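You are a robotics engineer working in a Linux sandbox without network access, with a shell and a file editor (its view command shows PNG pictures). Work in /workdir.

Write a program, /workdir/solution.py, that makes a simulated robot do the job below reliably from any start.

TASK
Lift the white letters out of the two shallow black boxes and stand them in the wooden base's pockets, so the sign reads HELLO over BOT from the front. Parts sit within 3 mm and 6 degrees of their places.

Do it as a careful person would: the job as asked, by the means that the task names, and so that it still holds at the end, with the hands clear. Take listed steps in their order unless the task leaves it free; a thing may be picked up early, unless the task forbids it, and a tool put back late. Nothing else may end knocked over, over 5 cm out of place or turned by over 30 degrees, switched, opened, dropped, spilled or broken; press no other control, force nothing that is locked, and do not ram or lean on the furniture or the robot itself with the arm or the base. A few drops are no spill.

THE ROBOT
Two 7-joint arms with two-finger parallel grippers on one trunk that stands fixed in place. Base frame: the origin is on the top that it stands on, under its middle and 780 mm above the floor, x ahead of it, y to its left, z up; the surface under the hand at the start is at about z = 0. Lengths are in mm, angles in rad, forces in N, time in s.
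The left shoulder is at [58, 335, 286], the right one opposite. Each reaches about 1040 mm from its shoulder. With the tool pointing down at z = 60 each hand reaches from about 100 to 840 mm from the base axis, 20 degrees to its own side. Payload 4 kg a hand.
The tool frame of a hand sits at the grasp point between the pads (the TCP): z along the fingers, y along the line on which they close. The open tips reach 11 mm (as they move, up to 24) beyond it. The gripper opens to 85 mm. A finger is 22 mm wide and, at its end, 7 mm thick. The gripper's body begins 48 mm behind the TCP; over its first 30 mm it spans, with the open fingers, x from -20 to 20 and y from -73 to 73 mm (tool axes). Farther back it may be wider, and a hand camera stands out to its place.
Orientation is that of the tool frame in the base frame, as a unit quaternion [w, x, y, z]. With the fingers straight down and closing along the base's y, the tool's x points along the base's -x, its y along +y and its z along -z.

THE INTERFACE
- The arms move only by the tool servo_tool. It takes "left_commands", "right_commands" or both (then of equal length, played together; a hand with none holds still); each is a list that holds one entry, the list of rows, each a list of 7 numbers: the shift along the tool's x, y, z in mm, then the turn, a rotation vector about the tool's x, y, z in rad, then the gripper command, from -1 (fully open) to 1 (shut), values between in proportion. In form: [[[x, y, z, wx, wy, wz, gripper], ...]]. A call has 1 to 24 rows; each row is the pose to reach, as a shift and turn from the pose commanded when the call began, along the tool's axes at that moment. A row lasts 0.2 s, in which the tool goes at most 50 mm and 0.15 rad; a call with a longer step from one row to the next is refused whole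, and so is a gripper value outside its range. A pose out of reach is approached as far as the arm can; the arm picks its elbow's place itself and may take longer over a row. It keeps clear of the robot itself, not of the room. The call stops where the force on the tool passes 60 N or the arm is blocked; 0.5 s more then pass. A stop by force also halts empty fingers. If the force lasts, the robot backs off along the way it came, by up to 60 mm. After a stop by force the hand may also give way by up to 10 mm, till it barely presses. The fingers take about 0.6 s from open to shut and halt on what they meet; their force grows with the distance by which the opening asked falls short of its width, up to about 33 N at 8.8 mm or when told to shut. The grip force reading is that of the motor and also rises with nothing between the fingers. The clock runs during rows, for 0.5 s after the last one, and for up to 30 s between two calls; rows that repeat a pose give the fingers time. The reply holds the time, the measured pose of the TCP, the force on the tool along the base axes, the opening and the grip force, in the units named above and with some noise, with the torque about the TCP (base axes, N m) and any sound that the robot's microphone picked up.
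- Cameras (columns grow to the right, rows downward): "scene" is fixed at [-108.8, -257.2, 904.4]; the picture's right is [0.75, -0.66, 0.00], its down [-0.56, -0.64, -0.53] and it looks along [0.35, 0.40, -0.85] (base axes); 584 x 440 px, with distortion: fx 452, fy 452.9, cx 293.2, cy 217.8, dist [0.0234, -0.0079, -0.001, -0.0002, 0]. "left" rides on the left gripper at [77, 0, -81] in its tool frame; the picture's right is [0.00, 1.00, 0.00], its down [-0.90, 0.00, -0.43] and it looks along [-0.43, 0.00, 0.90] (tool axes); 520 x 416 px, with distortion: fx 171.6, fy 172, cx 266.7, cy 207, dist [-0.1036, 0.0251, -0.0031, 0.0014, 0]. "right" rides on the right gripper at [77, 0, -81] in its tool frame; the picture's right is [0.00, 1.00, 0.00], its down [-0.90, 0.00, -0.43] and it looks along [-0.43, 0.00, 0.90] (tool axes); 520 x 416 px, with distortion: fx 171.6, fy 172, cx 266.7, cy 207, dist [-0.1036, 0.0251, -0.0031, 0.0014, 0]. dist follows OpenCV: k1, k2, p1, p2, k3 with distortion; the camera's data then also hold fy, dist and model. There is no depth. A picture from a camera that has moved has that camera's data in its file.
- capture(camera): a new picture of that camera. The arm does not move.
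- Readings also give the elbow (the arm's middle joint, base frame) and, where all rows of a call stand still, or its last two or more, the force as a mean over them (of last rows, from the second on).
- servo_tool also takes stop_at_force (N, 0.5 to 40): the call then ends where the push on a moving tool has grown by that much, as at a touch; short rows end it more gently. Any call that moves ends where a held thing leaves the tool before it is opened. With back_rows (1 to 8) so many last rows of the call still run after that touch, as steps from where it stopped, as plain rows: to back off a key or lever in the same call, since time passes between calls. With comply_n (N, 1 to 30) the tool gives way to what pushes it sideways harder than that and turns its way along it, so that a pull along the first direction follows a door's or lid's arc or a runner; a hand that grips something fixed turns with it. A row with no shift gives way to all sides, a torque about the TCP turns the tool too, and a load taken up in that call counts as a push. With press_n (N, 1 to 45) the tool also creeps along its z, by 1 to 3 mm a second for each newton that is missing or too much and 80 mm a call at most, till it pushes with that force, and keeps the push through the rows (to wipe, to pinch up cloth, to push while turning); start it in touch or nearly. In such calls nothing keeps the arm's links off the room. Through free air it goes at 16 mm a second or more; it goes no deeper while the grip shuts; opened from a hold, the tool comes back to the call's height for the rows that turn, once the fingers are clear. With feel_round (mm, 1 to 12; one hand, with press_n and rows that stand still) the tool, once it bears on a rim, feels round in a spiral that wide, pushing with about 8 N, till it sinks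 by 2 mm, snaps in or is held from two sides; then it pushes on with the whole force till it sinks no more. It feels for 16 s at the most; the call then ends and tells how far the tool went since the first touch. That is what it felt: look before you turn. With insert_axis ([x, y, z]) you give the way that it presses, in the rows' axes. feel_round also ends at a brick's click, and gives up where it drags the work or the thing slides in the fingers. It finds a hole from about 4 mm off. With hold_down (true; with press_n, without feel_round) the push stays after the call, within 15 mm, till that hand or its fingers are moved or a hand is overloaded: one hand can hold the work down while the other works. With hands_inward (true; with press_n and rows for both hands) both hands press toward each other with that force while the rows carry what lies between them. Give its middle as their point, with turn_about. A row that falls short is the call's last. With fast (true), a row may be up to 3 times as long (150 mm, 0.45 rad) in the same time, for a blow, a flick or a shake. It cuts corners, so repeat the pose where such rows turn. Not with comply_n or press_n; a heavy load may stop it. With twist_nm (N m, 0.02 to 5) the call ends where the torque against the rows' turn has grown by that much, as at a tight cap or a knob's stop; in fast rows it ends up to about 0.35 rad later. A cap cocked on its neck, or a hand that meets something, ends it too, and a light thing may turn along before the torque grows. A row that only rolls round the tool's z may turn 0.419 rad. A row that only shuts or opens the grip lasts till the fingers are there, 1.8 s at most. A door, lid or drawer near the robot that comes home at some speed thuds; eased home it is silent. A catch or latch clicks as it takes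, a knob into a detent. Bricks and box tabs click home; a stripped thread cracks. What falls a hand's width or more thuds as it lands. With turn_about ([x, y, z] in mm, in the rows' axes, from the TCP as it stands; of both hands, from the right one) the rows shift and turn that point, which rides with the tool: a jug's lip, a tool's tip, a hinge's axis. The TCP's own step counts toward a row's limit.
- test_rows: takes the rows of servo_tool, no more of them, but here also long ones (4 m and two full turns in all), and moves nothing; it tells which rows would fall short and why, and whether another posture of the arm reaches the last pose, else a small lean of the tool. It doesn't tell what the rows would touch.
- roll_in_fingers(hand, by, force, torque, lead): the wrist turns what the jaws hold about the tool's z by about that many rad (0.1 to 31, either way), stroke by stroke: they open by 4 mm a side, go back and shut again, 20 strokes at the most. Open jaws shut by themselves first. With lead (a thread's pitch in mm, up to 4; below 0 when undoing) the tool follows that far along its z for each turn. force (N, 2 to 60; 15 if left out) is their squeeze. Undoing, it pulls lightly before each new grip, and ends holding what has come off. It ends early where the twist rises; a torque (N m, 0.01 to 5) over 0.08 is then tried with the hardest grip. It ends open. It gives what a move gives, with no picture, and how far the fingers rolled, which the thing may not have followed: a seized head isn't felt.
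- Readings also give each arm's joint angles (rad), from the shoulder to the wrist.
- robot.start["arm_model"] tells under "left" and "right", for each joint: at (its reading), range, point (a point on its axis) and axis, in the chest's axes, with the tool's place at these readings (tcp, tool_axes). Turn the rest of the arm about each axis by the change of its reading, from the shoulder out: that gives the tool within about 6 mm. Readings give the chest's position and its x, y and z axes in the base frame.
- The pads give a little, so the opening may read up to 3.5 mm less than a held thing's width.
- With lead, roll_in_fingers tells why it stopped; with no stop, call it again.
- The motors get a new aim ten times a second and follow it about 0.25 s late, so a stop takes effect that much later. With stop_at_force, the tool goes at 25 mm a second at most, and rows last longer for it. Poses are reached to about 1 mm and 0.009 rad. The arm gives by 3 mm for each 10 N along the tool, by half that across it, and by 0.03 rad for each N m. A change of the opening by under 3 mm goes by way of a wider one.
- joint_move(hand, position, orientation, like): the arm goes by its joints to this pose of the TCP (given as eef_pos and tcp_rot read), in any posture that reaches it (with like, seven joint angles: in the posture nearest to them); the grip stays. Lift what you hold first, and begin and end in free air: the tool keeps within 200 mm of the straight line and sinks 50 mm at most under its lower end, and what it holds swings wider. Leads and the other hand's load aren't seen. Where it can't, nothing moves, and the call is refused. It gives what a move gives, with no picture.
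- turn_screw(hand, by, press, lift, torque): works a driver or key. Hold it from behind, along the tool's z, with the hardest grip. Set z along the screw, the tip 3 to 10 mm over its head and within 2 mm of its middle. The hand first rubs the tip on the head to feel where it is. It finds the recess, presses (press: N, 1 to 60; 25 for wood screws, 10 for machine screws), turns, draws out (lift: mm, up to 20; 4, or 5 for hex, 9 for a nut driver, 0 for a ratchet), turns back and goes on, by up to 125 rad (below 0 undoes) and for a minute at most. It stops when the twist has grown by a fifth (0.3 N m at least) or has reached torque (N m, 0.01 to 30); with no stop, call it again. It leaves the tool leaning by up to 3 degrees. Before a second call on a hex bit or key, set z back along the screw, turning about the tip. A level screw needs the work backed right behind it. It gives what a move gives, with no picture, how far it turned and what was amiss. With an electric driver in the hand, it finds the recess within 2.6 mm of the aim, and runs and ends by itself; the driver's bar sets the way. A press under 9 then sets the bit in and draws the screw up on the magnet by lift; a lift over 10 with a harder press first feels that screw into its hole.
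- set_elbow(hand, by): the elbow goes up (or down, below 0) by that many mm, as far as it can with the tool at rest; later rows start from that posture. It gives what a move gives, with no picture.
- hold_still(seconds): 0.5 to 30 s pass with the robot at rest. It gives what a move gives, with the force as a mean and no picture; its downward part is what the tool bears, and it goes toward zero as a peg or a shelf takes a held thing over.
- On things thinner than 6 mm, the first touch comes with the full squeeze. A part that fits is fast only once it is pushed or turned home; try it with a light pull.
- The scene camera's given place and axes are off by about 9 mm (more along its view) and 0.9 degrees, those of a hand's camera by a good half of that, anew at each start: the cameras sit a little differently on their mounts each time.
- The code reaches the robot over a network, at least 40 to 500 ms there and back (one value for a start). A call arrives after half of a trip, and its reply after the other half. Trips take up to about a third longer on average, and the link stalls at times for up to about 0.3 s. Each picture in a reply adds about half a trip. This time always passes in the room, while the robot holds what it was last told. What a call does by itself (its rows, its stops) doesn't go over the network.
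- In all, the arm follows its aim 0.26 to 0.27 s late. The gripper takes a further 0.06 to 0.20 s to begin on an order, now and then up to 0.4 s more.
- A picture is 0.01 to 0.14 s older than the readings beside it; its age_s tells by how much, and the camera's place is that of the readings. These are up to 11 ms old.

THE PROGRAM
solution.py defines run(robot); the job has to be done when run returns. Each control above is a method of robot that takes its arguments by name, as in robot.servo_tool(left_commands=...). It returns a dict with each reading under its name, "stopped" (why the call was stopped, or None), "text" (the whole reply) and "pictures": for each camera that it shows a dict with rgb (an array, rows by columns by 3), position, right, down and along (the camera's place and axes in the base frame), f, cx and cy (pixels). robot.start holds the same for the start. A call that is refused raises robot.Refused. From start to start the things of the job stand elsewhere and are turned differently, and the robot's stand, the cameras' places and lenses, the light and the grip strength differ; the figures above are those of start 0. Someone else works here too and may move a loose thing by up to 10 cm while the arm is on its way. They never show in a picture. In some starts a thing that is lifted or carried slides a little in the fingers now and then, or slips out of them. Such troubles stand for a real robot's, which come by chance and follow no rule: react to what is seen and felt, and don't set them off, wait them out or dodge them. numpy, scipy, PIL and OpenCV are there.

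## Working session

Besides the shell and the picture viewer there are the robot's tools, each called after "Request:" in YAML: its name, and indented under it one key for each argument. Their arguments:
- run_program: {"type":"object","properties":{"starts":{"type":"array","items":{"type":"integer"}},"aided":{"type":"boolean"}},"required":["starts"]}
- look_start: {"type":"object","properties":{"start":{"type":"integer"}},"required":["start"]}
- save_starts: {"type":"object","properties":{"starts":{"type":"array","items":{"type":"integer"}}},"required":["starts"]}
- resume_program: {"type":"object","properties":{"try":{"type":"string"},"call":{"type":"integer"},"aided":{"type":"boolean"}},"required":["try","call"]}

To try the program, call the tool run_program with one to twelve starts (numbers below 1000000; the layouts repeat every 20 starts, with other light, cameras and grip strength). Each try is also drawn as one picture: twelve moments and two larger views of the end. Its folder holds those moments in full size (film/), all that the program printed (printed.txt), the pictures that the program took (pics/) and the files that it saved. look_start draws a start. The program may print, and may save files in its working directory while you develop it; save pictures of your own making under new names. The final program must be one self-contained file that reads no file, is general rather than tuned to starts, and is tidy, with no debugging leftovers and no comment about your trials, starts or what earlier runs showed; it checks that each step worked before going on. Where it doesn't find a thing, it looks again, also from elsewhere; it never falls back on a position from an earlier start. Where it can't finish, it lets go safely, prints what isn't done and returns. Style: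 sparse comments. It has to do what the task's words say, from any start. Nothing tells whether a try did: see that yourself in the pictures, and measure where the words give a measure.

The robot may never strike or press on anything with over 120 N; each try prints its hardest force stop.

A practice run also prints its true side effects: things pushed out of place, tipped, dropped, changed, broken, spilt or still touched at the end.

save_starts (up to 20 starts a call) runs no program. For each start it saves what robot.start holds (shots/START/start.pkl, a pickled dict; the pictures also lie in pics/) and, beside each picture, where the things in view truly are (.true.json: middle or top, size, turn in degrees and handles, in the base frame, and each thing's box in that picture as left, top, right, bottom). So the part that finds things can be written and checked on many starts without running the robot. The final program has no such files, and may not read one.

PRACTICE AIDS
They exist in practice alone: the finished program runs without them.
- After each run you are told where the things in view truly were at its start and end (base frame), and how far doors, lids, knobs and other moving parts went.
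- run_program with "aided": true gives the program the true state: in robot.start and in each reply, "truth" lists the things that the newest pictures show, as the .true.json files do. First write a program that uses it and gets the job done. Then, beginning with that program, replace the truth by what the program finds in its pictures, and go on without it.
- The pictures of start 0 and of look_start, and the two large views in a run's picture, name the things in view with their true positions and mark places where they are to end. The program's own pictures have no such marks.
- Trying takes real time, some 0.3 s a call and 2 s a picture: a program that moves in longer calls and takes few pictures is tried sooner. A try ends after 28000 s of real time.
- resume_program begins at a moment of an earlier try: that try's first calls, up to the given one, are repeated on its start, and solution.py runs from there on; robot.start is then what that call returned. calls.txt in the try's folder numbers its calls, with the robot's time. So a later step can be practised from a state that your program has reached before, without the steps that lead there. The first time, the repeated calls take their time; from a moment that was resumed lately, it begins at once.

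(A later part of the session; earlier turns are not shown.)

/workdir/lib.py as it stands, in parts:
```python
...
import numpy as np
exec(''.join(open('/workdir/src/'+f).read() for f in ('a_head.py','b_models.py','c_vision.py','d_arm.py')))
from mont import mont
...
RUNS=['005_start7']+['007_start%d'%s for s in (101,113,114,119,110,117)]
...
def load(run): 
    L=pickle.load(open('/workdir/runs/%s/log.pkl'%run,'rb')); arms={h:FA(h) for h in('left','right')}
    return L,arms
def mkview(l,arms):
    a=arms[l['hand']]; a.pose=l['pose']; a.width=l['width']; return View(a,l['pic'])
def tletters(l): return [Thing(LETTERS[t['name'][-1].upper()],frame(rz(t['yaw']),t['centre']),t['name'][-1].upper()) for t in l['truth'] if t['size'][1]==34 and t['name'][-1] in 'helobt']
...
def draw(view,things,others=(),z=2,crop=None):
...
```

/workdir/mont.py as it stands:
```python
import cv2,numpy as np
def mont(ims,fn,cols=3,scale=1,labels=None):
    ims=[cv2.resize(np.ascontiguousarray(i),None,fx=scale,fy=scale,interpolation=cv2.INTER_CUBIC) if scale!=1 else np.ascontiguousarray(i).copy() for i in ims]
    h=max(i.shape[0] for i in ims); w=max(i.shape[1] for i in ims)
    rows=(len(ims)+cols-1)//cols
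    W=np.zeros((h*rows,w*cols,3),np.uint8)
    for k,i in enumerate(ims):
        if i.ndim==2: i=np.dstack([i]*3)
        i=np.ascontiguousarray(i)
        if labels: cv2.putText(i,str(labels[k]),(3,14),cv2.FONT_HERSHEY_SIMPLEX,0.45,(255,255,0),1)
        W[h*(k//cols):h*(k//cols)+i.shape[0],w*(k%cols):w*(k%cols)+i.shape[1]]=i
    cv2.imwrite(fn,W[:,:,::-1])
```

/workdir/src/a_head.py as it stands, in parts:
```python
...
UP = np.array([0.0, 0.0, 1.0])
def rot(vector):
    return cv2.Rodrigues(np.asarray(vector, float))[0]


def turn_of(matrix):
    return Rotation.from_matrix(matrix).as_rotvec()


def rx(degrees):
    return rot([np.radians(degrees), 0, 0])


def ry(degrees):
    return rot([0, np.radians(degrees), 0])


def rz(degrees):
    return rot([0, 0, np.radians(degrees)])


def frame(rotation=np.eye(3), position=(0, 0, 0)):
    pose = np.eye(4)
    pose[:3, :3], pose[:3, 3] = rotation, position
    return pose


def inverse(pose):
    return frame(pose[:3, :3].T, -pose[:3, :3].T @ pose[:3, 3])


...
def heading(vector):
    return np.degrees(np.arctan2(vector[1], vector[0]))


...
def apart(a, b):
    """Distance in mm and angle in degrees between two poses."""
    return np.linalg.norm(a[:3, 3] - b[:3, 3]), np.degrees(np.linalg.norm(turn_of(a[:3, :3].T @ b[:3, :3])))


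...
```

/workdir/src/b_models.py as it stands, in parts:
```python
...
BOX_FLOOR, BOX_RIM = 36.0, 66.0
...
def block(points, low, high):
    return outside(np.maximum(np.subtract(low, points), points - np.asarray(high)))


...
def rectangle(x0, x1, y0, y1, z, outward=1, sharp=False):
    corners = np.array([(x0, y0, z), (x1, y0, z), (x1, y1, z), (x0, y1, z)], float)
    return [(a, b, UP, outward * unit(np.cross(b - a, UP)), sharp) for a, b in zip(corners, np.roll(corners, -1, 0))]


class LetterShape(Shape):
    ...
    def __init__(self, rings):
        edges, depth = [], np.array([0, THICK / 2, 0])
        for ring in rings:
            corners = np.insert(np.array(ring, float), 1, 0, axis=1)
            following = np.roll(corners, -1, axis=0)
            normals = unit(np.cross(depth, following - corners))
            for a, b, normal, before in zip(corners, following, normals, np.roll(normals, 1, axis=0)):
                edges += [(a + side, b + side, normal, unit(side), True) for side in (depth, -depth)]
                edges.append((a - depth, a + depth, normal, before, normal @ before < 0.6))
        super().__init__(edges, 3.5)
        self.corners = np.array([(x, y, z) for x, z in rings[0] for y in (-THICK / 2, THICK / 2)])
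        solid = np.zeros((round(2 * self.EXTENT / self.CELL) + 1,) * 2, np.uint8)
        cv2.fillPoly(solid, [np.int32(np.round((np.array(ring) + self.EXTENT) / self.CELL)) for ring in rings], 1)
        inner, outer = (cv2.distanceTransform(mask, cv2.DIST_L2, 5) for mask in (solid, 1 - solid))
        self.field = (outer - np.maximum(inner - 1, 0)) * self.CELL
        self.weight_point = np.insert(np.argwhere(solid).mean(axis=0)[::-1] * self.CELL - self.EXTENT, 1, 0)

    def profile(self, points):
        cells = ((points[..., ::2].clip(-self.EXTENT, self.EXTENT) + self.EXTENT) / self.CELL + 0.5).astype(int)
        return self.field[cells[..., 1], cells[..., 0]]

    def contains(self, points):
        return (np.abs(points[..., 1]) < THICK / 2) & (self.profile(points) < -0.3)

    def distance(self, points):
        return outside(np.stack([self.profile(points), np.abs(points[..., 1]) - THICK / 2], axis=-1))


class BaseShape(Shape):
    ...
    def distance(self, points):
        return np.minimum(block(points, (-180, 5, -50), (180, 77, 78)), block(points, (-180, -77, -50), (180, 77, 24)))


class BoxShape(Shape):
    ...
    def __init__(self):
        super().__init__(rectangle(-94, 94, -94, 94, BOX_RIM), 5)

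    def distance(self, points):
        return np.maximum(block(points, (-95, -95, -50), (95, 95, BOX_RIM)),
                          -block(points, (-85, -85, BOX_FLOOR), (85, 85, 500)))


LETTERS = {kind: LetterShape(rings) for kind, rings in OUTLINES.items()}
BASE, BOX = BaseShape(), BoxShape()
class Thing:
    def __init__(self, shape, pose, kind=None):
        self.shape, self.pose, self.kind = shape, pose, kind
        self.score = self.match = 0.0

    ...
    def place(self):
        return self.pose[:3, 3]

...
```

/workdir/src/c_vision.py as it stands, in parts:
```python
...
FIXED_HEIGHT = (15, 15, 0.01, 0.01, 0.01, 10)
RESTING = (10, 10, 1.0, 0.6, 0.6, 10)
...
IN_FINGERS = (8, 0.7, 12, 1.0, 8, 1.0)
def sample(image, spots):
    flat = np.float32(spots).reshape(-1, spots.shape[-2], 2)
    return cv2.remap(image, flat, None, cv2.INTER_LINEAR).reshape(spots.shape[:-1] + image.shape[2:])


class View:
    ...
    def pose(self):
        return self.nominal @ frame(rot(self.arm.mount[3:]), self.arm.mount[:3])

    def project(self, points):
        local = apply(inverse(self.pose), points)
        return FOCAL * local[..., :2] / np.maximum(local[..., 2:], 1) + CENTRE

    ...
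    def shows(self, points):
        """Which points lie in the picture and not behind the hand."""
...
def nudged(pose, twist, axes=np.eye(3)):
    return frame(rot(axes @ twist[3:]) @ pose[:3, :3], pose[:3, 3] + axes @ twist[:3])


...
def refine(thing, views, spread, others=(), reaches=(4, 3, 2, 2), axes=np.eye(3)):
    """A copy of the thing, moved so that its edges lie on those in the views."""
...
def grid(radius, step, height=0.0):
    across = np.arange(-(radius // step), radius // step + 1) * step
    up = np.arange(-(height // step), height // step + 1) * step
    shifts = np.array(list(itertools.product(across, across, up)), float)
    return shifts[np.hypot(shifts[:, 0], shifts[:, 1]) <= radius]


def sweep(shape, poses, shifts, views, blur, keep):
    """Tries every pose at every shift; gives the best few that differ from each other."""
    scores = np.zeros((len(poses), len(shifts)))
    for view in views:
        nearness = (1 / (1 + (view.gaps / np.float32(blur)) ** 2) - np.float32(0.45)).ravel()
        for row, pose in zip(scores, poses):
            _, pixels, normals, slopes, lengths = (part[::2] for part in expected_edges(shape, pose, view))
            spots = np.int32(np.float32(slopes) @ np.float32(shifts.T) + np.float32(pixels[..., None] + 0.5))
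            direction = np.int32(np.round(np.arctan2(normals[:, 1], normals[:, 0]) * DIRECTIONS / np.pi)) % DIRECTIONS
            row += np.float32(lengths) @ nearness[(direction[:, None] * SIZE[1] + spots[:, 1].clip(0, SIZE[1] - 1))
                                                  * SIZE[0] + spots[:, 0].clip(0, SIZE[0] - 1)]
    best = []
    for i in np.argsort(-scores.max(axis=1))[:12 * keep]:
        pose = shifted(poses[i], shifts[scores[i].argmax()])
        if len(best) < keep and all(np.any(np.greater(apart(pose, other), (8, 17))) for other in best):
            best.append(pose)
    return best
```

View /workdir/v/a.png

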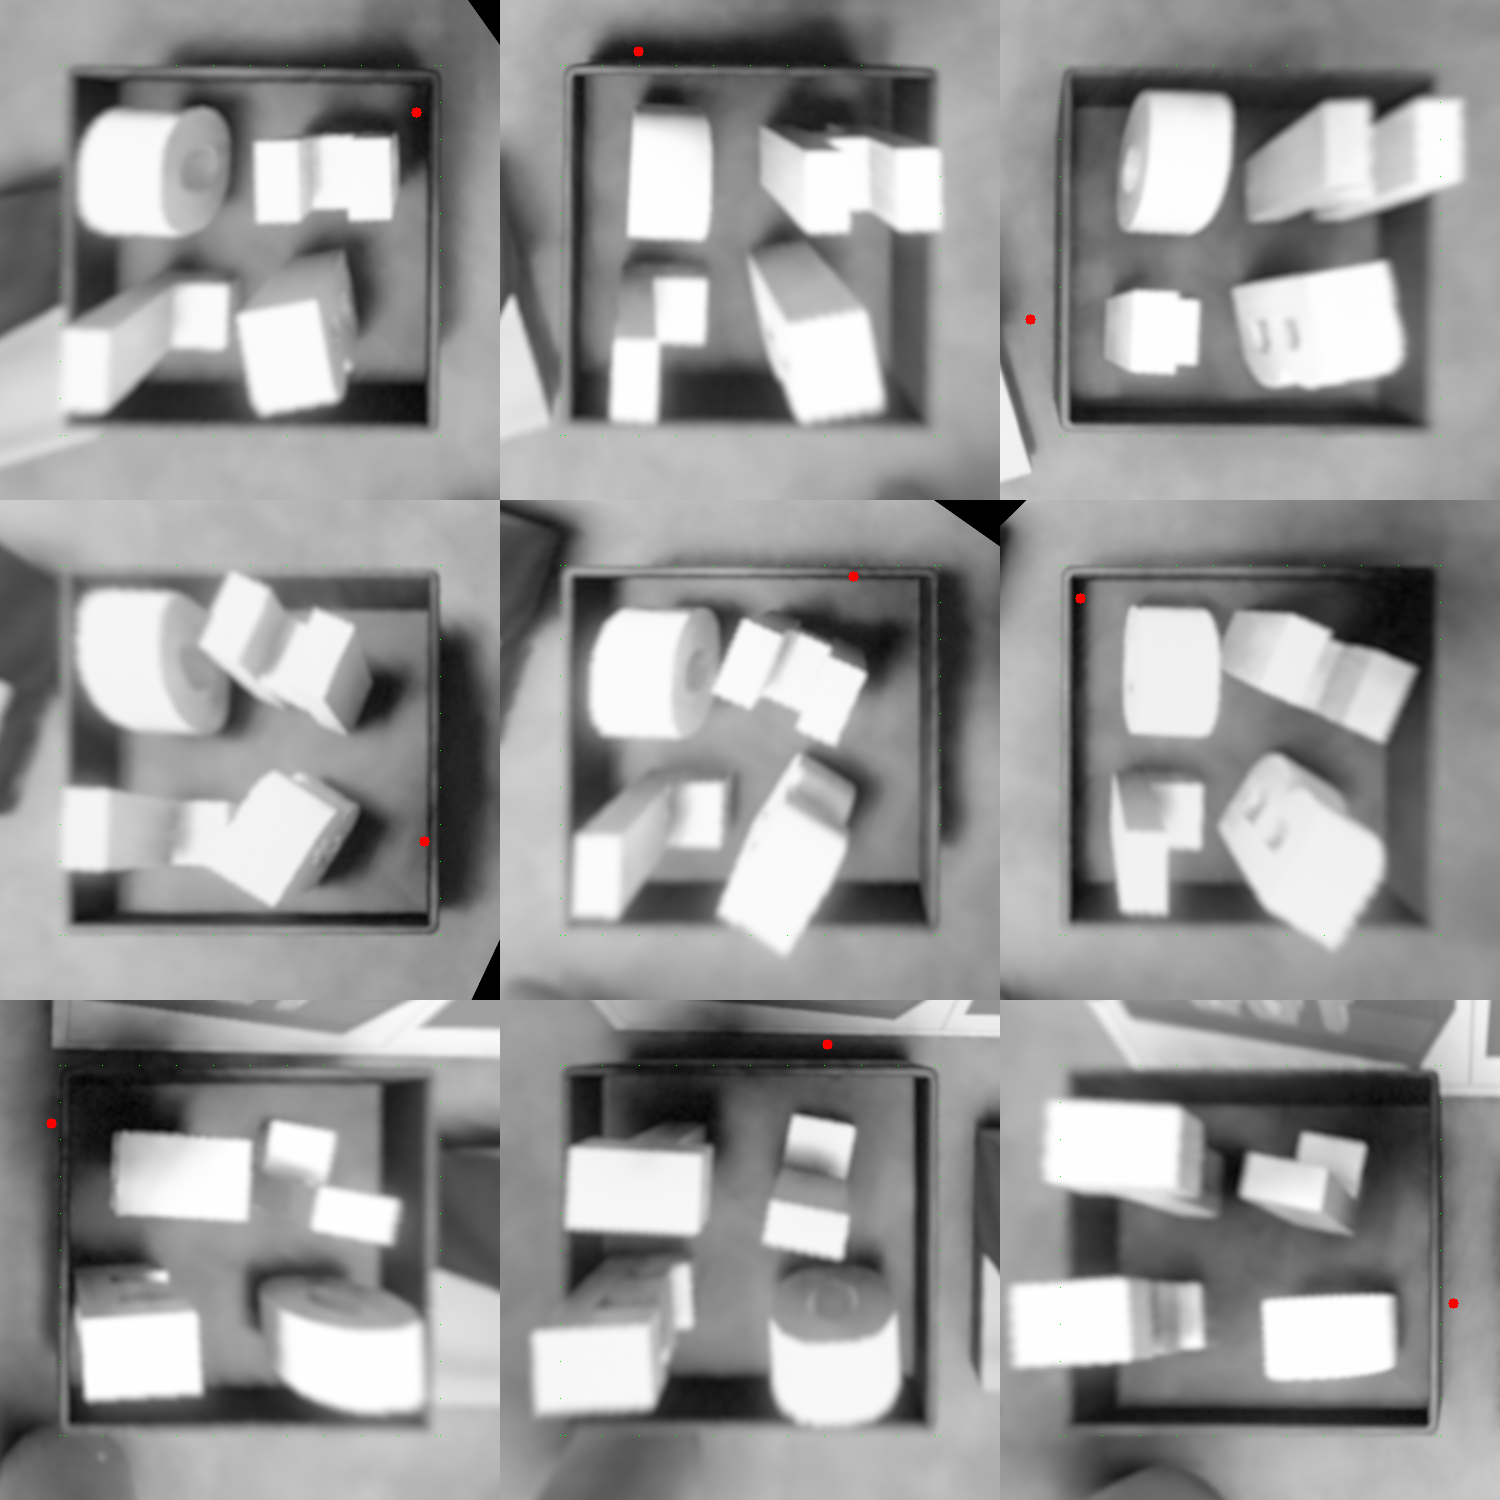

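```bash
cd /workdir && python3 - <<'E'
s=open('src/b_models.py').read()
s=s.replace("rectangle(-94, 94, -94, 94, BOX_RIM), 5)","rectangle(-90, 90, -87, 87, BOX_RIM, sharp=True), 5)")
s=s.replace("block(points, (-95, -95, -50), (95, 95, BOX_RIM))","block(points, (-95, -93, -50), (95, 93, BOX_RIM))").replace("(-85, -85, BOX_FLOOR), (85, 85, 500)","(-88, -86, BOX_FLOOR), (88, 86, 500)")
s=s.replace("self.score = self.match = 0.0","self.score = self.match = self.seen = 0.0")
s=s.replace("""        self.weight_point = np.insert(np.argwhere(solid).mean(axis=0)[::-1] * self.CELL - self.EXTENT, 1, 0)
""","""        self.weight_point = np.insert(np.argwhere(solid).mean(axis=0)[::-1] * self.CELL - self.EXTENT, 1, 0)
        self.rests = [rx(90), rx(-90)] + self._standing(np.float32(rings[0]))

    def _standing(self, ring):
        \"\"\"The rotations in which the letter can stand on its rim.\"\"\"
        hull = np.insert(cv2.convexHull(ring)[:, 0], 1, 0, axis=1) - self.weight_point
        return [ry(np.degrees(np.arctan2(b[2] - a[2], b[0] - a[0]))) for a, b in zip(hull, np.roll(hull, -1, axis=0))
                if np.linalg.norm(b - a) > 7 and a @ (b - a) < 0 < b @ (b - a)]

    def resting(self, rotation, spot):
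        \"\"\"The pose with this rotation that rests on the given spot.\"\"\"
        return frame(rotation, spot - UP * (self.corners @ rotation[2]).min())
""")
open('src/b_models.py','w').write(s)
E
cat > src/c_search.py <<'E'


# ---------------------------------------------------------------- finding things

def from_above(views, shade, centre, radius, z, step):
    """Level grid points round the centre, and their shade in each view (nan where it doesn't show them)."""
    across = np.arange(-radius, radius + 1, step)
    points = np.dstack([*np.meshgrid(centre[0] + across, centre[1] + across), np.full((len(across),) * 2, z)])
    return points, np.array([np.where(view.shows(points), sample(np.float32(shade(view)), view.project(points)), np.nan)
                             for view in views])


def peaks(points, values, least, gap, count):
    points, values, found = points.reshape(-1, 3), values.ravel().copy(), []
    while len(found) < count and values.max() > least:
        found.append(points[values.argmax()])
        values[np.linalg.norm(points - found[-1], axis=1) < gap] = -np.inf
    return found


def best_fit(shape, starts, views, spread, others=(), kind=None, reaches=(4, 3, 2, 2)):
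    return max((refine(Thing(shape, pose, kind), views, spread, others, reaches) for pose in starts),
               key=lambda thing: thing.score)


def find_base(views):
    points, shades = from_above(views, lambda view: view.wood > 0.28 * view.grey + 15, (350, 0), 450, 50, 5)
    share = cv2.blur(np.nan_to_num(shades).max(axis=0), (61, 25)[::-1])
    fits = []
    for spot in peaks(points, share, 0.2, 120, 3):
        poses = [frame(rz(yaw), (*spot[:2], 0)) for yaw in range(0, 360, 3)]
        starts = sweep(BASE, poses, grid(70, 5), views, 5, 4)
        fits.append(best_fit(BASE, starts, views, FIXED_HEIGHT, reaches=(12, 9, 6, 4, 3)))
    return max(fits, key=lambda thing: thing.match, default=None)


def box_spots(views, base):
    """The middles of the two black patches with white in them that lie nearest the base's ends."""
    black = from_above(views, lambda view: view.grey < 0.6 * np.median(view.grey[:260]), base.place, 560, 60, 5)[1]
    points, white = from_above(views, lambda view: view.white > 0.7, base.place, 560, 60, 5)
    black, white = (cv2.blur(np.nan_to_num(shades).transpose(1, 2, 0), (33, 33)) for shades in (black, white))
    share = (black + np.minimum(white, 0.35) - 3 * np.maximum(0.06 - white, 0)).reshape(*points.shape[:2], -1)
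    near = (np.linalg.norm(points[..., :2] - base.place[:2], axis=2) < 450) & (base.distance(points) > 70)
    return peaks(points, share.max(axis=2) * near, 0.45, 260, 2)


def find_box(views, spot):
    poses = [frame(rz(yaw), (*spot[:2], 0)) for yaw in range(0, 180, 3)]
    return best_fit(BOX, sweep(BOX, poses, grid(60, 4), views, 3, 8), views, FIXED_HEIGHT, reaches=(6, 4, 3, 2))


def white_spots(views, centre, radius, heights, known):
    """Places, brightest first, that look white in all views and belong to no known letter."""
    points, values = [], []
    for z in heights:
        level, shades = from_above(views, lambda view: view.white.clip(0, 0.8) / 0.8, centre, radius, z, 3)
        enough = np.isfinite(shades).sum(axis=0) >= min(2, len(views))
        white = np.nan_to_num(shades, nan=1).min(axis=0) * enough
        for letter in known:
            white[letter.distance(level) < 7] = 0
        points.append(level)
        values.append(cv2.blur(white, (5, 5)) * (np.linalg.norm(level[..., :2] - centre[:2], axis=2) < radius))
    return np.array(points), np.array(values)


def fit_upright(kind, spot, views, others):
    shape = LETTERS[kind]
    poses = [shape.resting(rz(yaw), spot) for yaw in range(0, 180 if kind in "HOT" else 360, 6)]
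    return best_fit(shape, sweep(shape, poses, grid(27, 3), views, 2, 3), views, RESTING, others, kind)
E
sed -i "s/'c_vision.py','d_arm.py'/'c_vision.py','c_search.py','d_arm.py'/" lib.py
cat > t6.py <<'E'
from lib import *
M=pickle.load(open('mounts.pkl','rb'))
for k,s in LETTERS.items(): print(k,s.weight_point,[round(np.degrees(turn_of(r)[1])) for r in s.rests[2:]])
for run in RUNS:
    L,arms=load(run); t=time.time()
    V=[mkview(l,arms) for l in L if l['tag']=='high']; b=find_base(V); print(run,b.place-M[run][1][:3,3],round(heading(b.pose[:3,0]),1),round(b.match,2),round(time.time()-t,1))
    S=box_spots(V,b)
    for h in arms: arms[h].mount=M[run][0][h]
    for h in ('right','left'):
        ls=[l for l in L if l['tag']=='box' and l['hand']==h]; V=[mkview(l,arms) for l in ls]
        tb=min((t for l in ls for t in l['truth'] if t['name']=='shallow letter box'),key=lambda t:np.linalg.norm(t['centre'][:2]-V[0].tool[:2,3]))
        s=min(S,key=lambda s:np.linalg.norm(s[:2]-tb['centre'][:2])); t=time.time(); box=find_box(V,s)
        print('  box',len(S),s[:2]-tb['centre'][:2],box.place[:2]-tb['centre'][:2],round((heading(box.pose[:3,0])-tb['yaw']+90)%180-90,1),round(box.match,2),round(time.time()-t,1))
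        T=[t for t in tletters(ls[-1]) if np.linalg.norm(t.place[:2]-V[0].tool[:2,3])<170]
        t=time.time()
        for sp in peaks(*white_spots(V,box.place,120,[92],[]),0.3,42,7):
            tt=min(T,key=lambda t:np.linalg.norm(t.place[:2]-sp[:2]))
            F=sorted((fit_upright(k,np.r_[sp[:2],36],V,[box]) for k in LETTERS),key=lambda f:-f.score)
            fl=refine(Thing(tt.shape,tt.pose@frame(rz(180))),V,RESTING,[box]).score if tt.kind in 'ELB' else 0
            print('     ',tt.kind,round(np.linalg.norm(tt.place[:2]-sp[:2])),'->',F[0].kind,'%.1f %.0f'%apart(F[0].pose,tt.pose),'m%.2f'%F[0].match,[(f.kind,round(f.score)) for f in F[:3]],round(fl),'' if F[0].kind==tt.kind else 'XXXXX')
        print('  ',round(time.time()-t,1))
E
python3 t6.py
```

```text
H [0.   0.   0.18] [0, 90, 180, -90]
E [-3.37  0.   -0.28] [0, 91, 180, -90]
L [-8.01  0.   -6.28] [0, 122, 180, -90]
O [-0.02  0.    0.  ] [103, 118, 135, 152, 168, 180, -168, -152, -135, -118, -103, -90, -77, -62, -45, -28, -12, 0, 12, 28, 45, 62, 77, 90]
B [-2.37  0.   -0.44] [0, 98, 180, -90]
T [0.  0.  6.9] [0, 68, 180, -68]
005_start7 [-2.13  0.9  -0.  ] -90.4 0.41 6.1
  box 2 [-16.23  50.54] [0.13 0.67] 0.4 0.66 1.3
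      B 11 -> B 0.6 1 m0.65 [('B', 205), ('E', 76), ('O', 7)] -32 
      O 13 -> O 0.5 180 m0.85 [('O', 356), ('B', 59), ('E', -10)] 0 
      L 17 -> L 0.1 1 m0.71 [('L', 213), ('E', -47), ('T', -54)] -132 
      H 20 -> H 0.3 0 m0.73 [('H', 381), ('L', 48), ('T', 37)] 0 
      H 23 -> H 0.3 0 m0.73 [('H', 381), ('L', 48), ('T', 38)] 0 
      L 64 -> L 46.7 97 m0.18 [('L', -178), ('O', -222), ('T', -228)] -132 
      B 34 -> B 0.5 1 m0.65 [('B', 209), ('E', 41), ('L', -26)] -32 
   16.2
  box 2 [ 13.77 -42.46] [ 2.92 -1.3 ] -89.8 0.51 1.1
      O 9 -> O 1.2 180 m0.81 [('O', 331), ('B', 39), ('T', -64)] 0 
      E 12 -> E 0.7 1 m0.68 [('E', 305), ('B', 165), ('L', 94)] 148 
      T 20 -> T 1.2 180 m0.87 [('T', 387), ('E', 53), ('B', 50)] 0 
      L 15 -> L 0.7 0 m0.77 [('L', 310), ('T', -62), ('H', -70)] -139 
      T 23 -> T 1.2 180 m0.87 [('T', 387), ('E', 53), ('B', 30)] 0 
      E 81 -> L 56.7 90 m0.14 [('L', -237), ('O', -241), ('T', -254)] 148 XXXXX
      E 59 -> L 54.3 91 m0.23 [('L', -156), ('O', -189), ('B', -228)] 148 XXXXX
   14.3
007_start101 [ 1.67 -4.58 -0.  ] -89.8 0.42 4.3
  box 2 [  2.28 -17.23] [-0.47 -0.21] -0.5 0.7 0.9
      B 8 -> B 0.5 1 m0.68 [('B', 258), ('E', 84), ('L', 56)] -113 
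      O 9 -> O 0.5 1 m0.84 [('O', 375), ('B', 66), ('E', 4)] 0 
      L 16 -> L 0.6 1 m0.74 [('L', 259), ('B', -14), ('E', -32)] -149 
      H 21 -> H 0.7 179 m0.68 [('H', 324), ('L', 65), ('T', 55)] 0 
      H 21 -> H 0.7 179 m0.68 [('H', 326), ('L', 65), ('T', 55)] 0 
      L 72 -> L 47.1 5 m0.19 [('L', -211), ('O', -265), ('T', -281)] -149 
      L 61 -> L 44.3 86 m0.18 [('L', -153), ('O', -221), ('B', -251)] -149 
   15.6
  box 2 [ 24.28 -22.23] [-1.04  0.99] 0.3 0.5 0.8
      O 12 -> O 1.4 180 m0.81 [('O', 313), ('B', -10), ('T', -92)] 0 
      E 16 -> E 1.1 1 m0.71 [('E', 326), ('B', 156), ('L', 89)] 148 
      T 18 -> T 0.6 180 m0.88 [('T', 434), ('B', -1), ('E', -7)] 0 
      L 18 -> L 1.0 0 m0.77 [('L', 297), ('H', -75), ('T', -78)] -161 
      T 24 -> T 0.6 180 m0.88 [('T', 434), ('B', -1), ('E', -6)] 0 
      O 67 -> T 36.7 97 m0.21 [('T', -205), ('O', -219), ('L', -223)] 0 XXXXX
      E 27 -> E 1.1 1 m0.71 [('E', 326), ('B', 157), ('L', 89)] 148 
   14.0
007_start113 [2.64 8.89 0.  ] -91.0 0.27 4.5
  box 2 [-21.64  65.73] [1.32 4.66] -90.0 0.61 1.1
      B 11 -> B 1.1 1 m0.70 [('B', 296), ('E', 93), ('O', 17)] -41 
      O 13 -> O 0.9 180 m0.78 [('O', 327), ('B', -28), ('T', -76)] 0 
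      L 18 -> L 0.9 1 m0.70 [('L', 250), ('E', -71), ('B', -72)] -166 
      H 22 -> H 0.9 180 m0.74 [('H', 406), ('L', 161), ('B', 85)] 0 
      H 24 -> H 0.9 180 m0.74 [('H', 406), ('L', 162), ('T', 63)] 0 
      B 32 -> B 1.1 1 m0.70 [('B', 296), ('E', 93), ('O', 3)] -41 
      L 75 -> O 61.8 90 m0.14 [('O', -246), ('L', -252), ('B', -263)] -166 XXXXX
   16.4
  box 2 [ 36.36 -17.27] [-0.52  1.22] -0.2 0.65 1.1
      L 17 -> L 1.2 1 m0.71 [('L', 244), ('T', -90), ('B', -129)] -173 
      O 13 -> O 1.2 180 m0.73 [('O', 267), ('B', -73), ('T', -95)] 0 
      T 17 -> T 0.7 180 m0.86 [('T', 393), ('E', 21), ('B', 14)] 0 
      E 15 -> E 0.7 1 m0.73 [('E', 360), ('B', 186), ('T', 83)] 178 
      T 26 -> T 0.7 180 m0.86 [('T', 393), ('E', 5), ('H', -11)] 0 
      O 88 -> O 89.4 86 m0.28 [('O', -109), ('E', -144), ('B', -158)] 0 
      E 29 -> E 0.7 1 m0.73 [('E', 361), ('B', 186), ('T', 69)] 178 
   14.4
007_start114 [ 2.88  1.11 -0.  ] -90.0 0.57 4.7
  box 2 [  5.18 -15.31] [0.24 0.41] 0.4 0.6 0.8
      B 9 -> B 0.7 0 m0.76 [('B', 356), ('E', 195), ('O', 87)] 101 
      O 16 -> O 0.8 180 m0.89 [('O', 410), ('B', 73), ('T', 5)] 0 
      L 19 -> L 0.7 1 m0.76 [('L', 294), ('B', -41), ('T', -81)] -158 
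      H 22 -> H 0.5 180 m0.79 [('H', 455), ('L', 159), ('B', 122)] 0 
      H 24 -> H 0.5 180 m0.79 [('H', 454), ('L', 157), ('B', 122)] 0 
      L 60 -> L 47.1 92 m0.30 [('L', -102), ('T', -199), ('B', -216)] -158 
      L 63 -> O 59.7 89 m0.20 [('O', -182), ('B', -200), ('L', -204)] -158 XXXXX
   16.1
  box 2 [ 21.18 -15.31] [0.39 0.54] 0.0 0.56 1.1
      L 15 -> L 0.5 1 m0.77 [('L', 328), ('B', -83), ('E', -98)] -163 
      O 12 -> O 0.7 179 m0.78 [('O', 320), ('B', -54), ('T', -92)] 0 
      E 14 -> E 0.8 1 m0.71 [('E', 326), ('B', 177), ('T', 104)] 207 
      T 16 -> T 0.7 180 m0.85 [('T', 408), ('E', 36), ('B', 0)] 0 
      T 26 -> T 0.7 180 m0.85 [('T', 408), ('E', 36), ('B', 0)] 0 
      E 62 -> L 45.3 81 m0.17 [('L', -168), ('O', -197), ('T', -240)] 207 XXXXX
      O 68 -> L 71.0 111 m0.10 [('L', -197), ('O', -219), ('E', -233)] 0 XXXXX
   13.5
007_start119 [ 0.69  4.23 -0.  ] -90.9 0.37 4.5
  box 2 [15.21 11.08] [-0.59 -0.42] -0.4 0.61 0.8
      B 9 -> B 0.5 1 m0.59 [('B', 173), ('E', 78), ('T', 16)] -31 
      H 22 -> H 0.3 179 m0.71 [('H', 321), ('L', 71), ('T', 41)] 0 
      L 17 -> L 0.4 1 m0.69 [('L', 216), ('T', -81), ('H', -87)] -184 
      O 15 -> O 0.7 0 m0.72 [('O', 277), ('B', -83), ('T', -99)] 0 
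      H 20 -> H 0.3 179 m0.71 [('H', 321), ('L', 71), ('T', 41)] 0 
      L 81 -> L 57.8 180 m0.19 [('L', -184), ('O', -192), ('T', -210)] -184 
      L 63 -> H 33.6 179 m0.37 [('H', -90), ('L', -158), ('O', -184)] -184 XXXXX
   14.1
  box 2 [ 17.21 -62.92] [ 1.19 -7.96] 89.6 0.6 0.8
      O 13 -> O 0.6 180 m0.78 [('O', 281), ('B', 5), ('T', -46)] 0 
      T 14 -> T 0.8 0 m0.87 [('T', 386), ('B', 49), ('E', 42)] 0 
      E 17 -> E 0.9 1 m0.70 [('E', 283), ('B', 126), ('T', 50)] 106 
      L 15 -> L 0.6 0 m0.78 [('L', 306), ('H', -28), ('T', -73)] -200 
      O 65 -> L 46.2 89 m0.20 [('L', -175), ('O', -216), ('T', -249)] 0 XXXXX
      E 26 -> E 0.9 1 m0.70 [('E', 283), ('B', 125), ('T', 58)] 106 
      O 63 -> L 44.2 103 m0.16 [('L', -214), ('T', -250), ('B', -250)] 0 XXXXX
   14.4
007_start110 [-4.16  2.69 -0.  ] -90.3 0.36 4.3
  box 2 [ 23.27 -12.37] [-0.24  0.9 ] -0.7 0.72 1.1
      B 19 -> B 0.8 0 m0.64 [('B', 225), ('E', 81), ('T', 44)] -58 
      O 10 -> O 1.1 0 m0.73 [('O', 287), ('B', -103), ('T', -127)] 0 
      L 18 -> L 0.5 1 m0.71 [('L', 255), ('B', -114), ('E', -120)] -230 
      H 20 -> H 1.2 180 m0.73 [('H', 356), ('L', 75), ('T', 53)] 0 
      H 24 -> H 1.2 180 m0.73 [('H', 356), ('L', 75), ('T', 53)] 0 
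      B 26 -> B 0.8 0 m0.64 [('B', 225), ('E', 81), ('T', 43)] -58 
      O 68 -> O 49.7 89 m0.20 [('O', -200), ('L', -266), ('T', -283)] 0 
   13.5
  box 2 [ 18.27 -61.37] [ 1.71 -6.95] 89.7 0.54 0.8
      O 12 -> O 1.7 180 m0.79 [('O', 281), ('B', 42), ('T', -25)] 0 
      T 18 -> T 1.6 180 m0.85 [('T', 394), ('B', 83), ('E', 63)] 0 
      E 14 -> E 1.0 1 m0.70 [('E', 305), ('B', 80), ('T', 64)] 191 
      L 18 -> L 1.5 0 m0.75 [('L', 281), ('T', -78), ('H', -89)] -160 
      T 25 -> T 1.6 180 m0.85 [('T', 394), ('E', 65), ('B', 28)] 0 
      O 57 -> O 34.8 180 m0.25 [('O', -184), ('L', -216), ('T', -249)] 0 
      O 64 -> L 49.1 82 m0.19 [('L', -173), ('T', -188), ('O', -226)] 0 XXXXX
   14.8
007_start117 [ 1.54  1.45 -0.  ] -89.8 0.34 4.3
  box 2 [-5.34 67.21] [0.47 4.06] 89.7 0.55 0.9
      B 12 -> B 1.3 1 m0.68 [('B', 264), ('E', 141), ('O', 49)] -77 
      O 16 -> O 0.9 180 m0.75 [('O', 286), ('B', -45), ('T', -65)] 0 
      L 18 -> L 0.2 1 m0.69 [('L', 220), ('E', -39), ('B', -75)] -162 
      H 22 -> H 1.3 1 m0.68 [('H', 327), ('T', 63), ('L', 45)] 0 
      B 33 -> B 1.3 1 m0.68 [('B', 264), ('E', 142), ('O', 48)] -77 
      L 53 -> L 34.3 86 m0.21 [('L', -180), ('B', -250), ('O', -275)] -162 
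      L 76 -> L 74.4 83 m0.10 [('L', -241), ('O', -261), ('T', -296)] -162 
   13.3
  box 2 [-18.34 -41.79] [-0.56  1.33] -0.2 0.52 0.8
      O 13 -> O 1.2 180 m0.78 [('O', 307), ('B', 29), ('T', -47)] 0 
      E 18 -> E 1.2 1 m0.75 [('E', 316), ('B', 140), ('T', 88)] 128 
      L 16 -> L 1.6 0 m0.75 [('L', 289), ('H', -81), ('T', -82)] -172 
      T 20 -> T 1.0 180 m0.87 [('T', 403), ('E', 61), ('B', 59)] 0 
      E 25 -> E 1.2 1 m0.75 [('E', 316), ('B', 140), ('T', 88)] 128 
      T 22 -> T 1.0 180 m0.87 [('T', 403), ('E', 61), ('B', 36)] 0 
      O 30 -> O 1.2 180 m0.78 [('O', 308), ('B', 19), ('E', -67)] 0 
   13.8
```

```bash
cd /workdir && python3 - <<'E'
s=open('src/c_search.py').read()
a=s.index('def find_box('); b=s.index('def white_spots')
s=s[:a]+'''def find_box(views, spot):
    for radius in (80, 24):
        poses = [frame(rz(yaw), (*spot[:2], 0)) for yaw in range(0, 180, 3)]
        starts = sweep(BOX, poses, grid(radius, 4), views, 3, 5)
        box = best_fit(BOX, starts + [pose @ frame(rz(90)) for pose in starts], views, FIXED_HEIGHT,
                       reaches=(6, 4, 3, 2))
        spot = box.place
    return box


'''+s[b:]
s+='''

def fit_in_hand(letter, view, others):
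    """Fits a held letter, which may have slid or turned between the pads."""
    axes = view.tool[:3, :3]
    shifts = np.array(list(itertools.product(np.arange(-12, 13, 1.5), [0], np.arange(-6, 31, 1.5)))) @ axes.T
    poses = [nudged(letter.pose, np.radians([0, 0, 0, 0, pitch, 0]), axes) for pitch in range(-24, 25, 3)]
    starts = [letter.pose] + sweep(letter.shape, poses, shifts, [view], 2, 8, differ=(3, 4))
    fits = [refine(Thing(letter.shape, pose, letter.kind), [view], IN_FINGERS, others, axes=axes) for pose in starts]
    return max(fits, key=lambda fit: fit.match - 0.002 * sum(apart(fit.pose, letter.pose)))
'''
open('src/c_search.py','w').write(s)
s=open('src/c_vision.py').read()
s=s.replace("def sweep(shape, poses, shifts, views, blur, keep):","def sweep(shape, poses, shifts, views, blur, keep, differ=(8, 17)):").replace("(8, 17))) for other","differ)) for other")
open('src/c_vision.py','w').write(s)
E
cat > t7.py <<'E'
from lib import *
M=pickle.load(open('mounts.pkl','rb')); ims=[];lab=[];E=[]
for run in RUNS:
    L,arms=load(run)
    if 0:
      V=[mkview(l,arms) for l in L if l['tag']=='high']; b=Thing(BASE,M[run][1])
      for s in box_spots(V,b):
        box=find_box(V,s); tb=min((t for l in L for t in l['truth'] if t['name']=='shallow letter box'),key=lambda t:np.linalg.norm(t['centre'][:2]-s[:2]))
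        print('  box',s[:2]-tb['centre'][:2],box.place[:2]-tb['centre'][:2],round((heading(box.pose[:3,0])-tb['yaw']+90)%180-90,1),round(box.match,2))
    for h in arms: arms[h].mount=M[run][0][h]
    out=[]
    for l in L:
        if l['tag'] not in('shut','held','seat'): continue
        raw=[t for t in l['truth'] if t['size'][1]==34 and t['name'][-1]==l['kind'].lower()]
        r=min(raw,key=lambda t:np.linalg.norm(t['centre']-l['pose'][:3,3])); t=Thing(LETTERS[l['kind']],frame(rz(r['yaw']),r['centre']),l['kind'])
        if l['tag']=='shut': G=inverse(l['pose'])@t.pose; G[1,3]=0; g0=inverse(l['pose'])@t.pose; G[:3,:3]=rot(np.cross(G[:3,1],[0,np.sign(G[1,1]),0]))@G[:3,:3]
        v=mkview(l,arms); e=Thing(t.shape,l['pose']@G,t.kind); base=Thing(BASE,M[run][1])
        f=fit_in_hand(e,v,[base]); err=(f.place-t.place)@l['pose'][:3,:3]; tilt=np.degrees(np.arccos(f.pose[2,2])); slid=(t.place-e.place)@l['pose'][:3,:3]
        E.append(np.r_[err,tilt-r['tilt'],f.match])
        if np.abs(err).max()>1.7 or abs(tilt-r['tilt'])>2.5 or np.abs(slid).max()>4 or f.match<.5:
            print(run[-3:],l['tag'],t.kind,'slid',slid,r['tilt'],'err',err,round(tilt,1),'m%.2f'%f.match,round(f.seen))
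            if np.abs(err).max()>1.7 or f.match<.5: ims.append(draw(v,[f],[base],z=2,crop=(f.place,80))); lab.append(run[-3:]+l['tag']+t.kind)
E=np.array(E); print(len(E),np.median(E,0),np.percentile(np.abs(E),90,axis=0),E[:,4].min())
mont(ims[:20],'v/a.png',cols=5,labels=lab)
E
time python3 t7.py
```

```text
rt7 held L slid [ 0.41 -0.54 -1.05] 1 err [-1.87  0.44  1.73] 1.9 m0.84 532
rt7 seat L slid [ 0.54 -0.34 -0.21] 1 err [-1.99  0.4   0.83] 2.0 m0.86 476
rt7 held O slid [ 0.62 -0.06 -0.1 ] 0 err [-0.99  0.26 -0.5 ] 6.4 m0.83 324
rt7 shut L slid [ 0.   -0.81 -0.  ] 0 err [-1.1   0.97  2.21] 1.4 m0.84 319
rt7 held L slid [ 0.02 -0.33  0.04] 1 err [-1.42  0.59  2.32] 1.9 m0.85 318
rt7 seat L slid [ 0.32 -0.53 -0.06] 0 err [-1.91  0.88  2.52] 1.4 m0.76 317
rt7 held O slid [ 0.15 -0.22  0.2 ] 0 err [-0.18  0.77  0.05] 3.6 m0.86 307
rt7 seat O slid [-0.65 -0.12 -0.11] 0 err [-0.17  0.46  0.54] 3.4 m0.87 305
rt7 held B slid [ 0.04  0.1  -0.01] 0 err [-0.22  0.26  2.05] 0.7 m0.84 369
rt7 seat T slid [ 0.45 -0.4   0.2 ] 0 err [-2.5   0.61  1.04] 1.5 m0.79 393
101 shut O slid [-0.    0.05 -0.  ] 0 err [-0.61  0.27  0.07] 3.6 m0.60 352
101 seat L slid [ 0.11 -0.06  0.45] 1 err [-1.28 -0.08  2.52] 1.5 m0.85 322
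101 held H slid [-7.    0.43 13.28] 5 err [-0.11 -0.4   0.77] 4.8 m0.82 481
101 seat H slid [-7.29  0.17 13.15] 4 err [-0.12  0.01  1.41] 4.4 m0.79 429
101 seat L slid [ 0.01 -0.58 -0.32] 0 err [ 0.43  0.57 -2.14] 3.6 m0.78 506
101 held E slid [-0.84 -0.11 -0.27] 0 err [-1.85  0.31  1.29] 0.7 m0.80 336
101 held T slid [ 0.3   0.31 -0.74] 0 err [-2.    0.06  1.12] 1.3 m0.78 455
101 seat T slid [ 0.44 -0.41  0.16] 0 err [-2.67  1.09  1.44] 1.4 m0.84 400
113 held L slid [-0.08 -0.43 -0.57] 1 err [-2.23  0.06  1.7 ] 1.1 m0.86 556
113 seat O slid [-0.74  0.4   0.3 ] 0 err [ 0.51 -0.47  0.28] 7.7 m0.93 362
113 shut L slid [0.   0.07 0.  ] 0 err [-2.15 -0.29  1.37] 1.1 m0.85 554
113 held L slid [-0.25  0.15 -0.1 ] 0 err [-1.77 -0.61  1.52] 1.7 m0.85 552
113 seat L slid [ 0.24 -0.41 -0.04] 0 err [-2.5  -0.03  2.3 ] 2.2 m0.85 492
113 held E slid [ 0.97  0.29 -0.47] 0 err [-1.18 -0.03  2.08] 0.1 m0.75 464
113 held T slid [0.02 0.   3.6 ] 1 err [-3.07  0.05  2.14] 2.7 m0.82 459
113 seat T slid [-0.08 -0.1   4.2 ] 1 err [-1.83  0.39  1.41] 1.6 m0.87 407
113 shut B slid [ 0.   0.1 -0. ] 0 err [-1.83 -0.04  0.91] 1.5 m0.84 576
114 held L slid [ 0.7   0.29 -0.46] 0 err [-2.13 -0.14  1.59] 1.2 m0.82 575
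114 shut O slid [0.  0.2 0. ] 0 err [-0.73 -0.09 -0.13] 2.6 m0.79 332
114 seat O slid [-0.61 -0.05 -0.  ] 0 err [-0.47  0.58  0.48] 3.3 m0.95 330
114 shut L slid [-0.   0.6 -0. ] 1 err [ 0.04 -0.22 -1.76] 1.4 m0.74 355
114 seat L slid [ 0.17  0.25 -0.12] 0 err [ 1.21 -0.28 -1.93] 0.4 m0.74 306
114 held B slid [-0.12  1.34 16.91] 4 err [-1.66 -0.4   1.24] 2.7 m0.76 493
114 seat B slid [ 0.38  1.97 16.41] 5 err [-2.43 -0.88  1.67] 2.2 m0.68 493
114 seat O slid [ 0.27 -0.46 -0.17] 0 err [-0.05  0.84  0.1 ] 3.3 m0.87 321
119 held O slid [-0.61 -0.17 -0.5 ] 0 err [ 0.4  -0.01  1.93] 9.8 m0.78 340
119 seat O slid [ 0.05 -0.27  0.1 ] 0 err [-0.88  0.11  0.34] 10.6 m0.86 342
119 shut L slid [-0.    0.18  0.  ] 1 err [-0.51 -0.41  1.98] 1.0 m0.78 340
119 held L slid [ 0.63 -0.15 -0.65] 1 err [-1.54 -0.03  2.63] 1.4 m0.72 338
119 seat L slid [ 0.28  0.15 -0.08] 0 err [-1.76 -0.19  1.34] 1.7 m0.79 299
119 held E slid [0.75 0.42 6.3 ] 6 err [-0.11 -0.47  0.74] 5.4 m0.68 669
119 seat E slid [0.38 0.38 5.73] 3 err [ 0.39 -0.24  0.3 ] 2.9 m0.75 622
119 held B slid [  1.27 -14.79  20.4 ] 36 err [10.16 14.21 -5.54] 13.9 m0.37 257
119 shut O slid [ 0.   -0.27  0.  ] 0 err [-0.34 -0.13 -0.37] 4.9 m0.84 336
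119 seat O slid [-0.61  0.2   0.1 ] 1 err [ 2.54 -0.42  1.5 ] 1.3 m0.75 333
110 shut L slid [ 0.   -0.49  0.  ] 0 err [-2.1  -0.32  0.45] 0.9 m0.68 537
110 held L slid [-0.51  0.34  2.94] 2 err [-2.58  0.11  1.48] 1.1 m0.77 518
110 seat L slid [-0.31 -0.16  2.54] 2 err [-1.71  0.44  0.17] 2.5 m0.75 469
110 held O slid [ 0.87  0.28 -0.46] 0 err [-0.91 -0.1  -0.21] 3.7 m0.77 337
110 seat O slid [ 0.83  0.24 -0.16] 0 err [-1.02 -0.5   0.11] 3.6 m0.86 335
110 shut L slid [-0.   -0.15 -0.  ] 0 err [ 0.82  0.36 -2.13] 3.2 m0.80 537
110 held L slid [0.48 0.22 2.64] 3 err [-2.44  0.02  1.19] 1.6 m0.77 508
110 seat L slid [-0.29 -0.46  2.48] 2 err [-2.09  0.48  1.96] 0.8 m0.78 455
110 shut H slid [0.   0.36 0.  ] 0 err [-2.11  0.12  0.98] 0.4 m0.74 504
110 held O slid [0.93 0.13 0.3 ] 0 err [-0.57 -0.31  0.51] 3.6 m0.84 326
110 seat O slid [ 0.67 -0.34  0.  ] 1 err [-0.73  0.08  0.77] 8.6 m0.73 324
110 shut T slid [-0.    0.03  0.  ] 0 err [-1.93  0.37  0.27] 0.5 m0.82 393
117 shut L slid [-0.   -0.27  0.  ] 0 err [-1.99 -0.15  1.12] 0.8 m0.72 540
117 held L slid [ 0.16  0.24 -0.11] 0 err [-1.78  0.57  0.93] 0.3 m0.78 541
117 shut L slid [-0.   -0.13 -0.  ] 0 err [-1.87  0.4   0.92] 0.6 m0.74 537
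117 held L slid [-0.55 -0.13  6.46] 4 err [-1.53  0.68  1.34] 3.8 m0.80 502
117 seat L slid [-0.62 -0.3   7.22] 4 err [-1.53  0.96  0.83] 3.2 m0.81 449
117 seat O slid [ 0.16 -0.4   0.1 ] 0 err [-0.02  0.24  0.3 ] 4.2 m0.76 375
117 shut E slid [ 0.   -0.18 -0.  ] 0 err [-1.96 -0.35  0.97] 0.1 m0.89 443
117 held E slid [ 1.38 -0.39  7.53] 2 err [-10.26  -0.54 -15.01] 11.1 m0.57 385
117 seat E slid [ 1.78 -0.36  7.93] 1 err [-1.69 -0.23  1.02] 1.9 m0.57 357
117 held T slid [0.44 0.3  5.4 ] 0 err [-0.18  0.74 -0.7 ] 1.4 m0.74 456
117 seat T slid [ 0.44 -0.4   5.8 ] 0 err [-1.51  1.17  0.22] 0.9 m0.76 393
117 shut B slid [ 0.   -0.24  0.  ] 0 err [-1.88  0.49  0.36] 0.8 m0.83 532
117 held B slid [-0.27 -0.5   0.1 ] 0 err [-2.    1.11 -0.15] 4.9 m0.79 415
117 seat B slid [-0.89  0.14  0.09] 1 err [-1.25  0.56 -0.01] 4.6 m0.73 415
117 held O slid [-0.55 -0.34 -0.38] 0 err [0.15 0.29 0.35] 7.3 m0.75 364
117 seat O slid [-0.22  0.08 -0.12] 1 err [ 2.18 -0.6   2.26] 3.0 m0.62 360
163 [-0.51  0.1   0.49  0.55  0.79] [2.07 0.74 1.93 3.6  0.88] 0.36696370755545654
real	0m42.831s
user	0m40.448s
sys	0m3.582s
```

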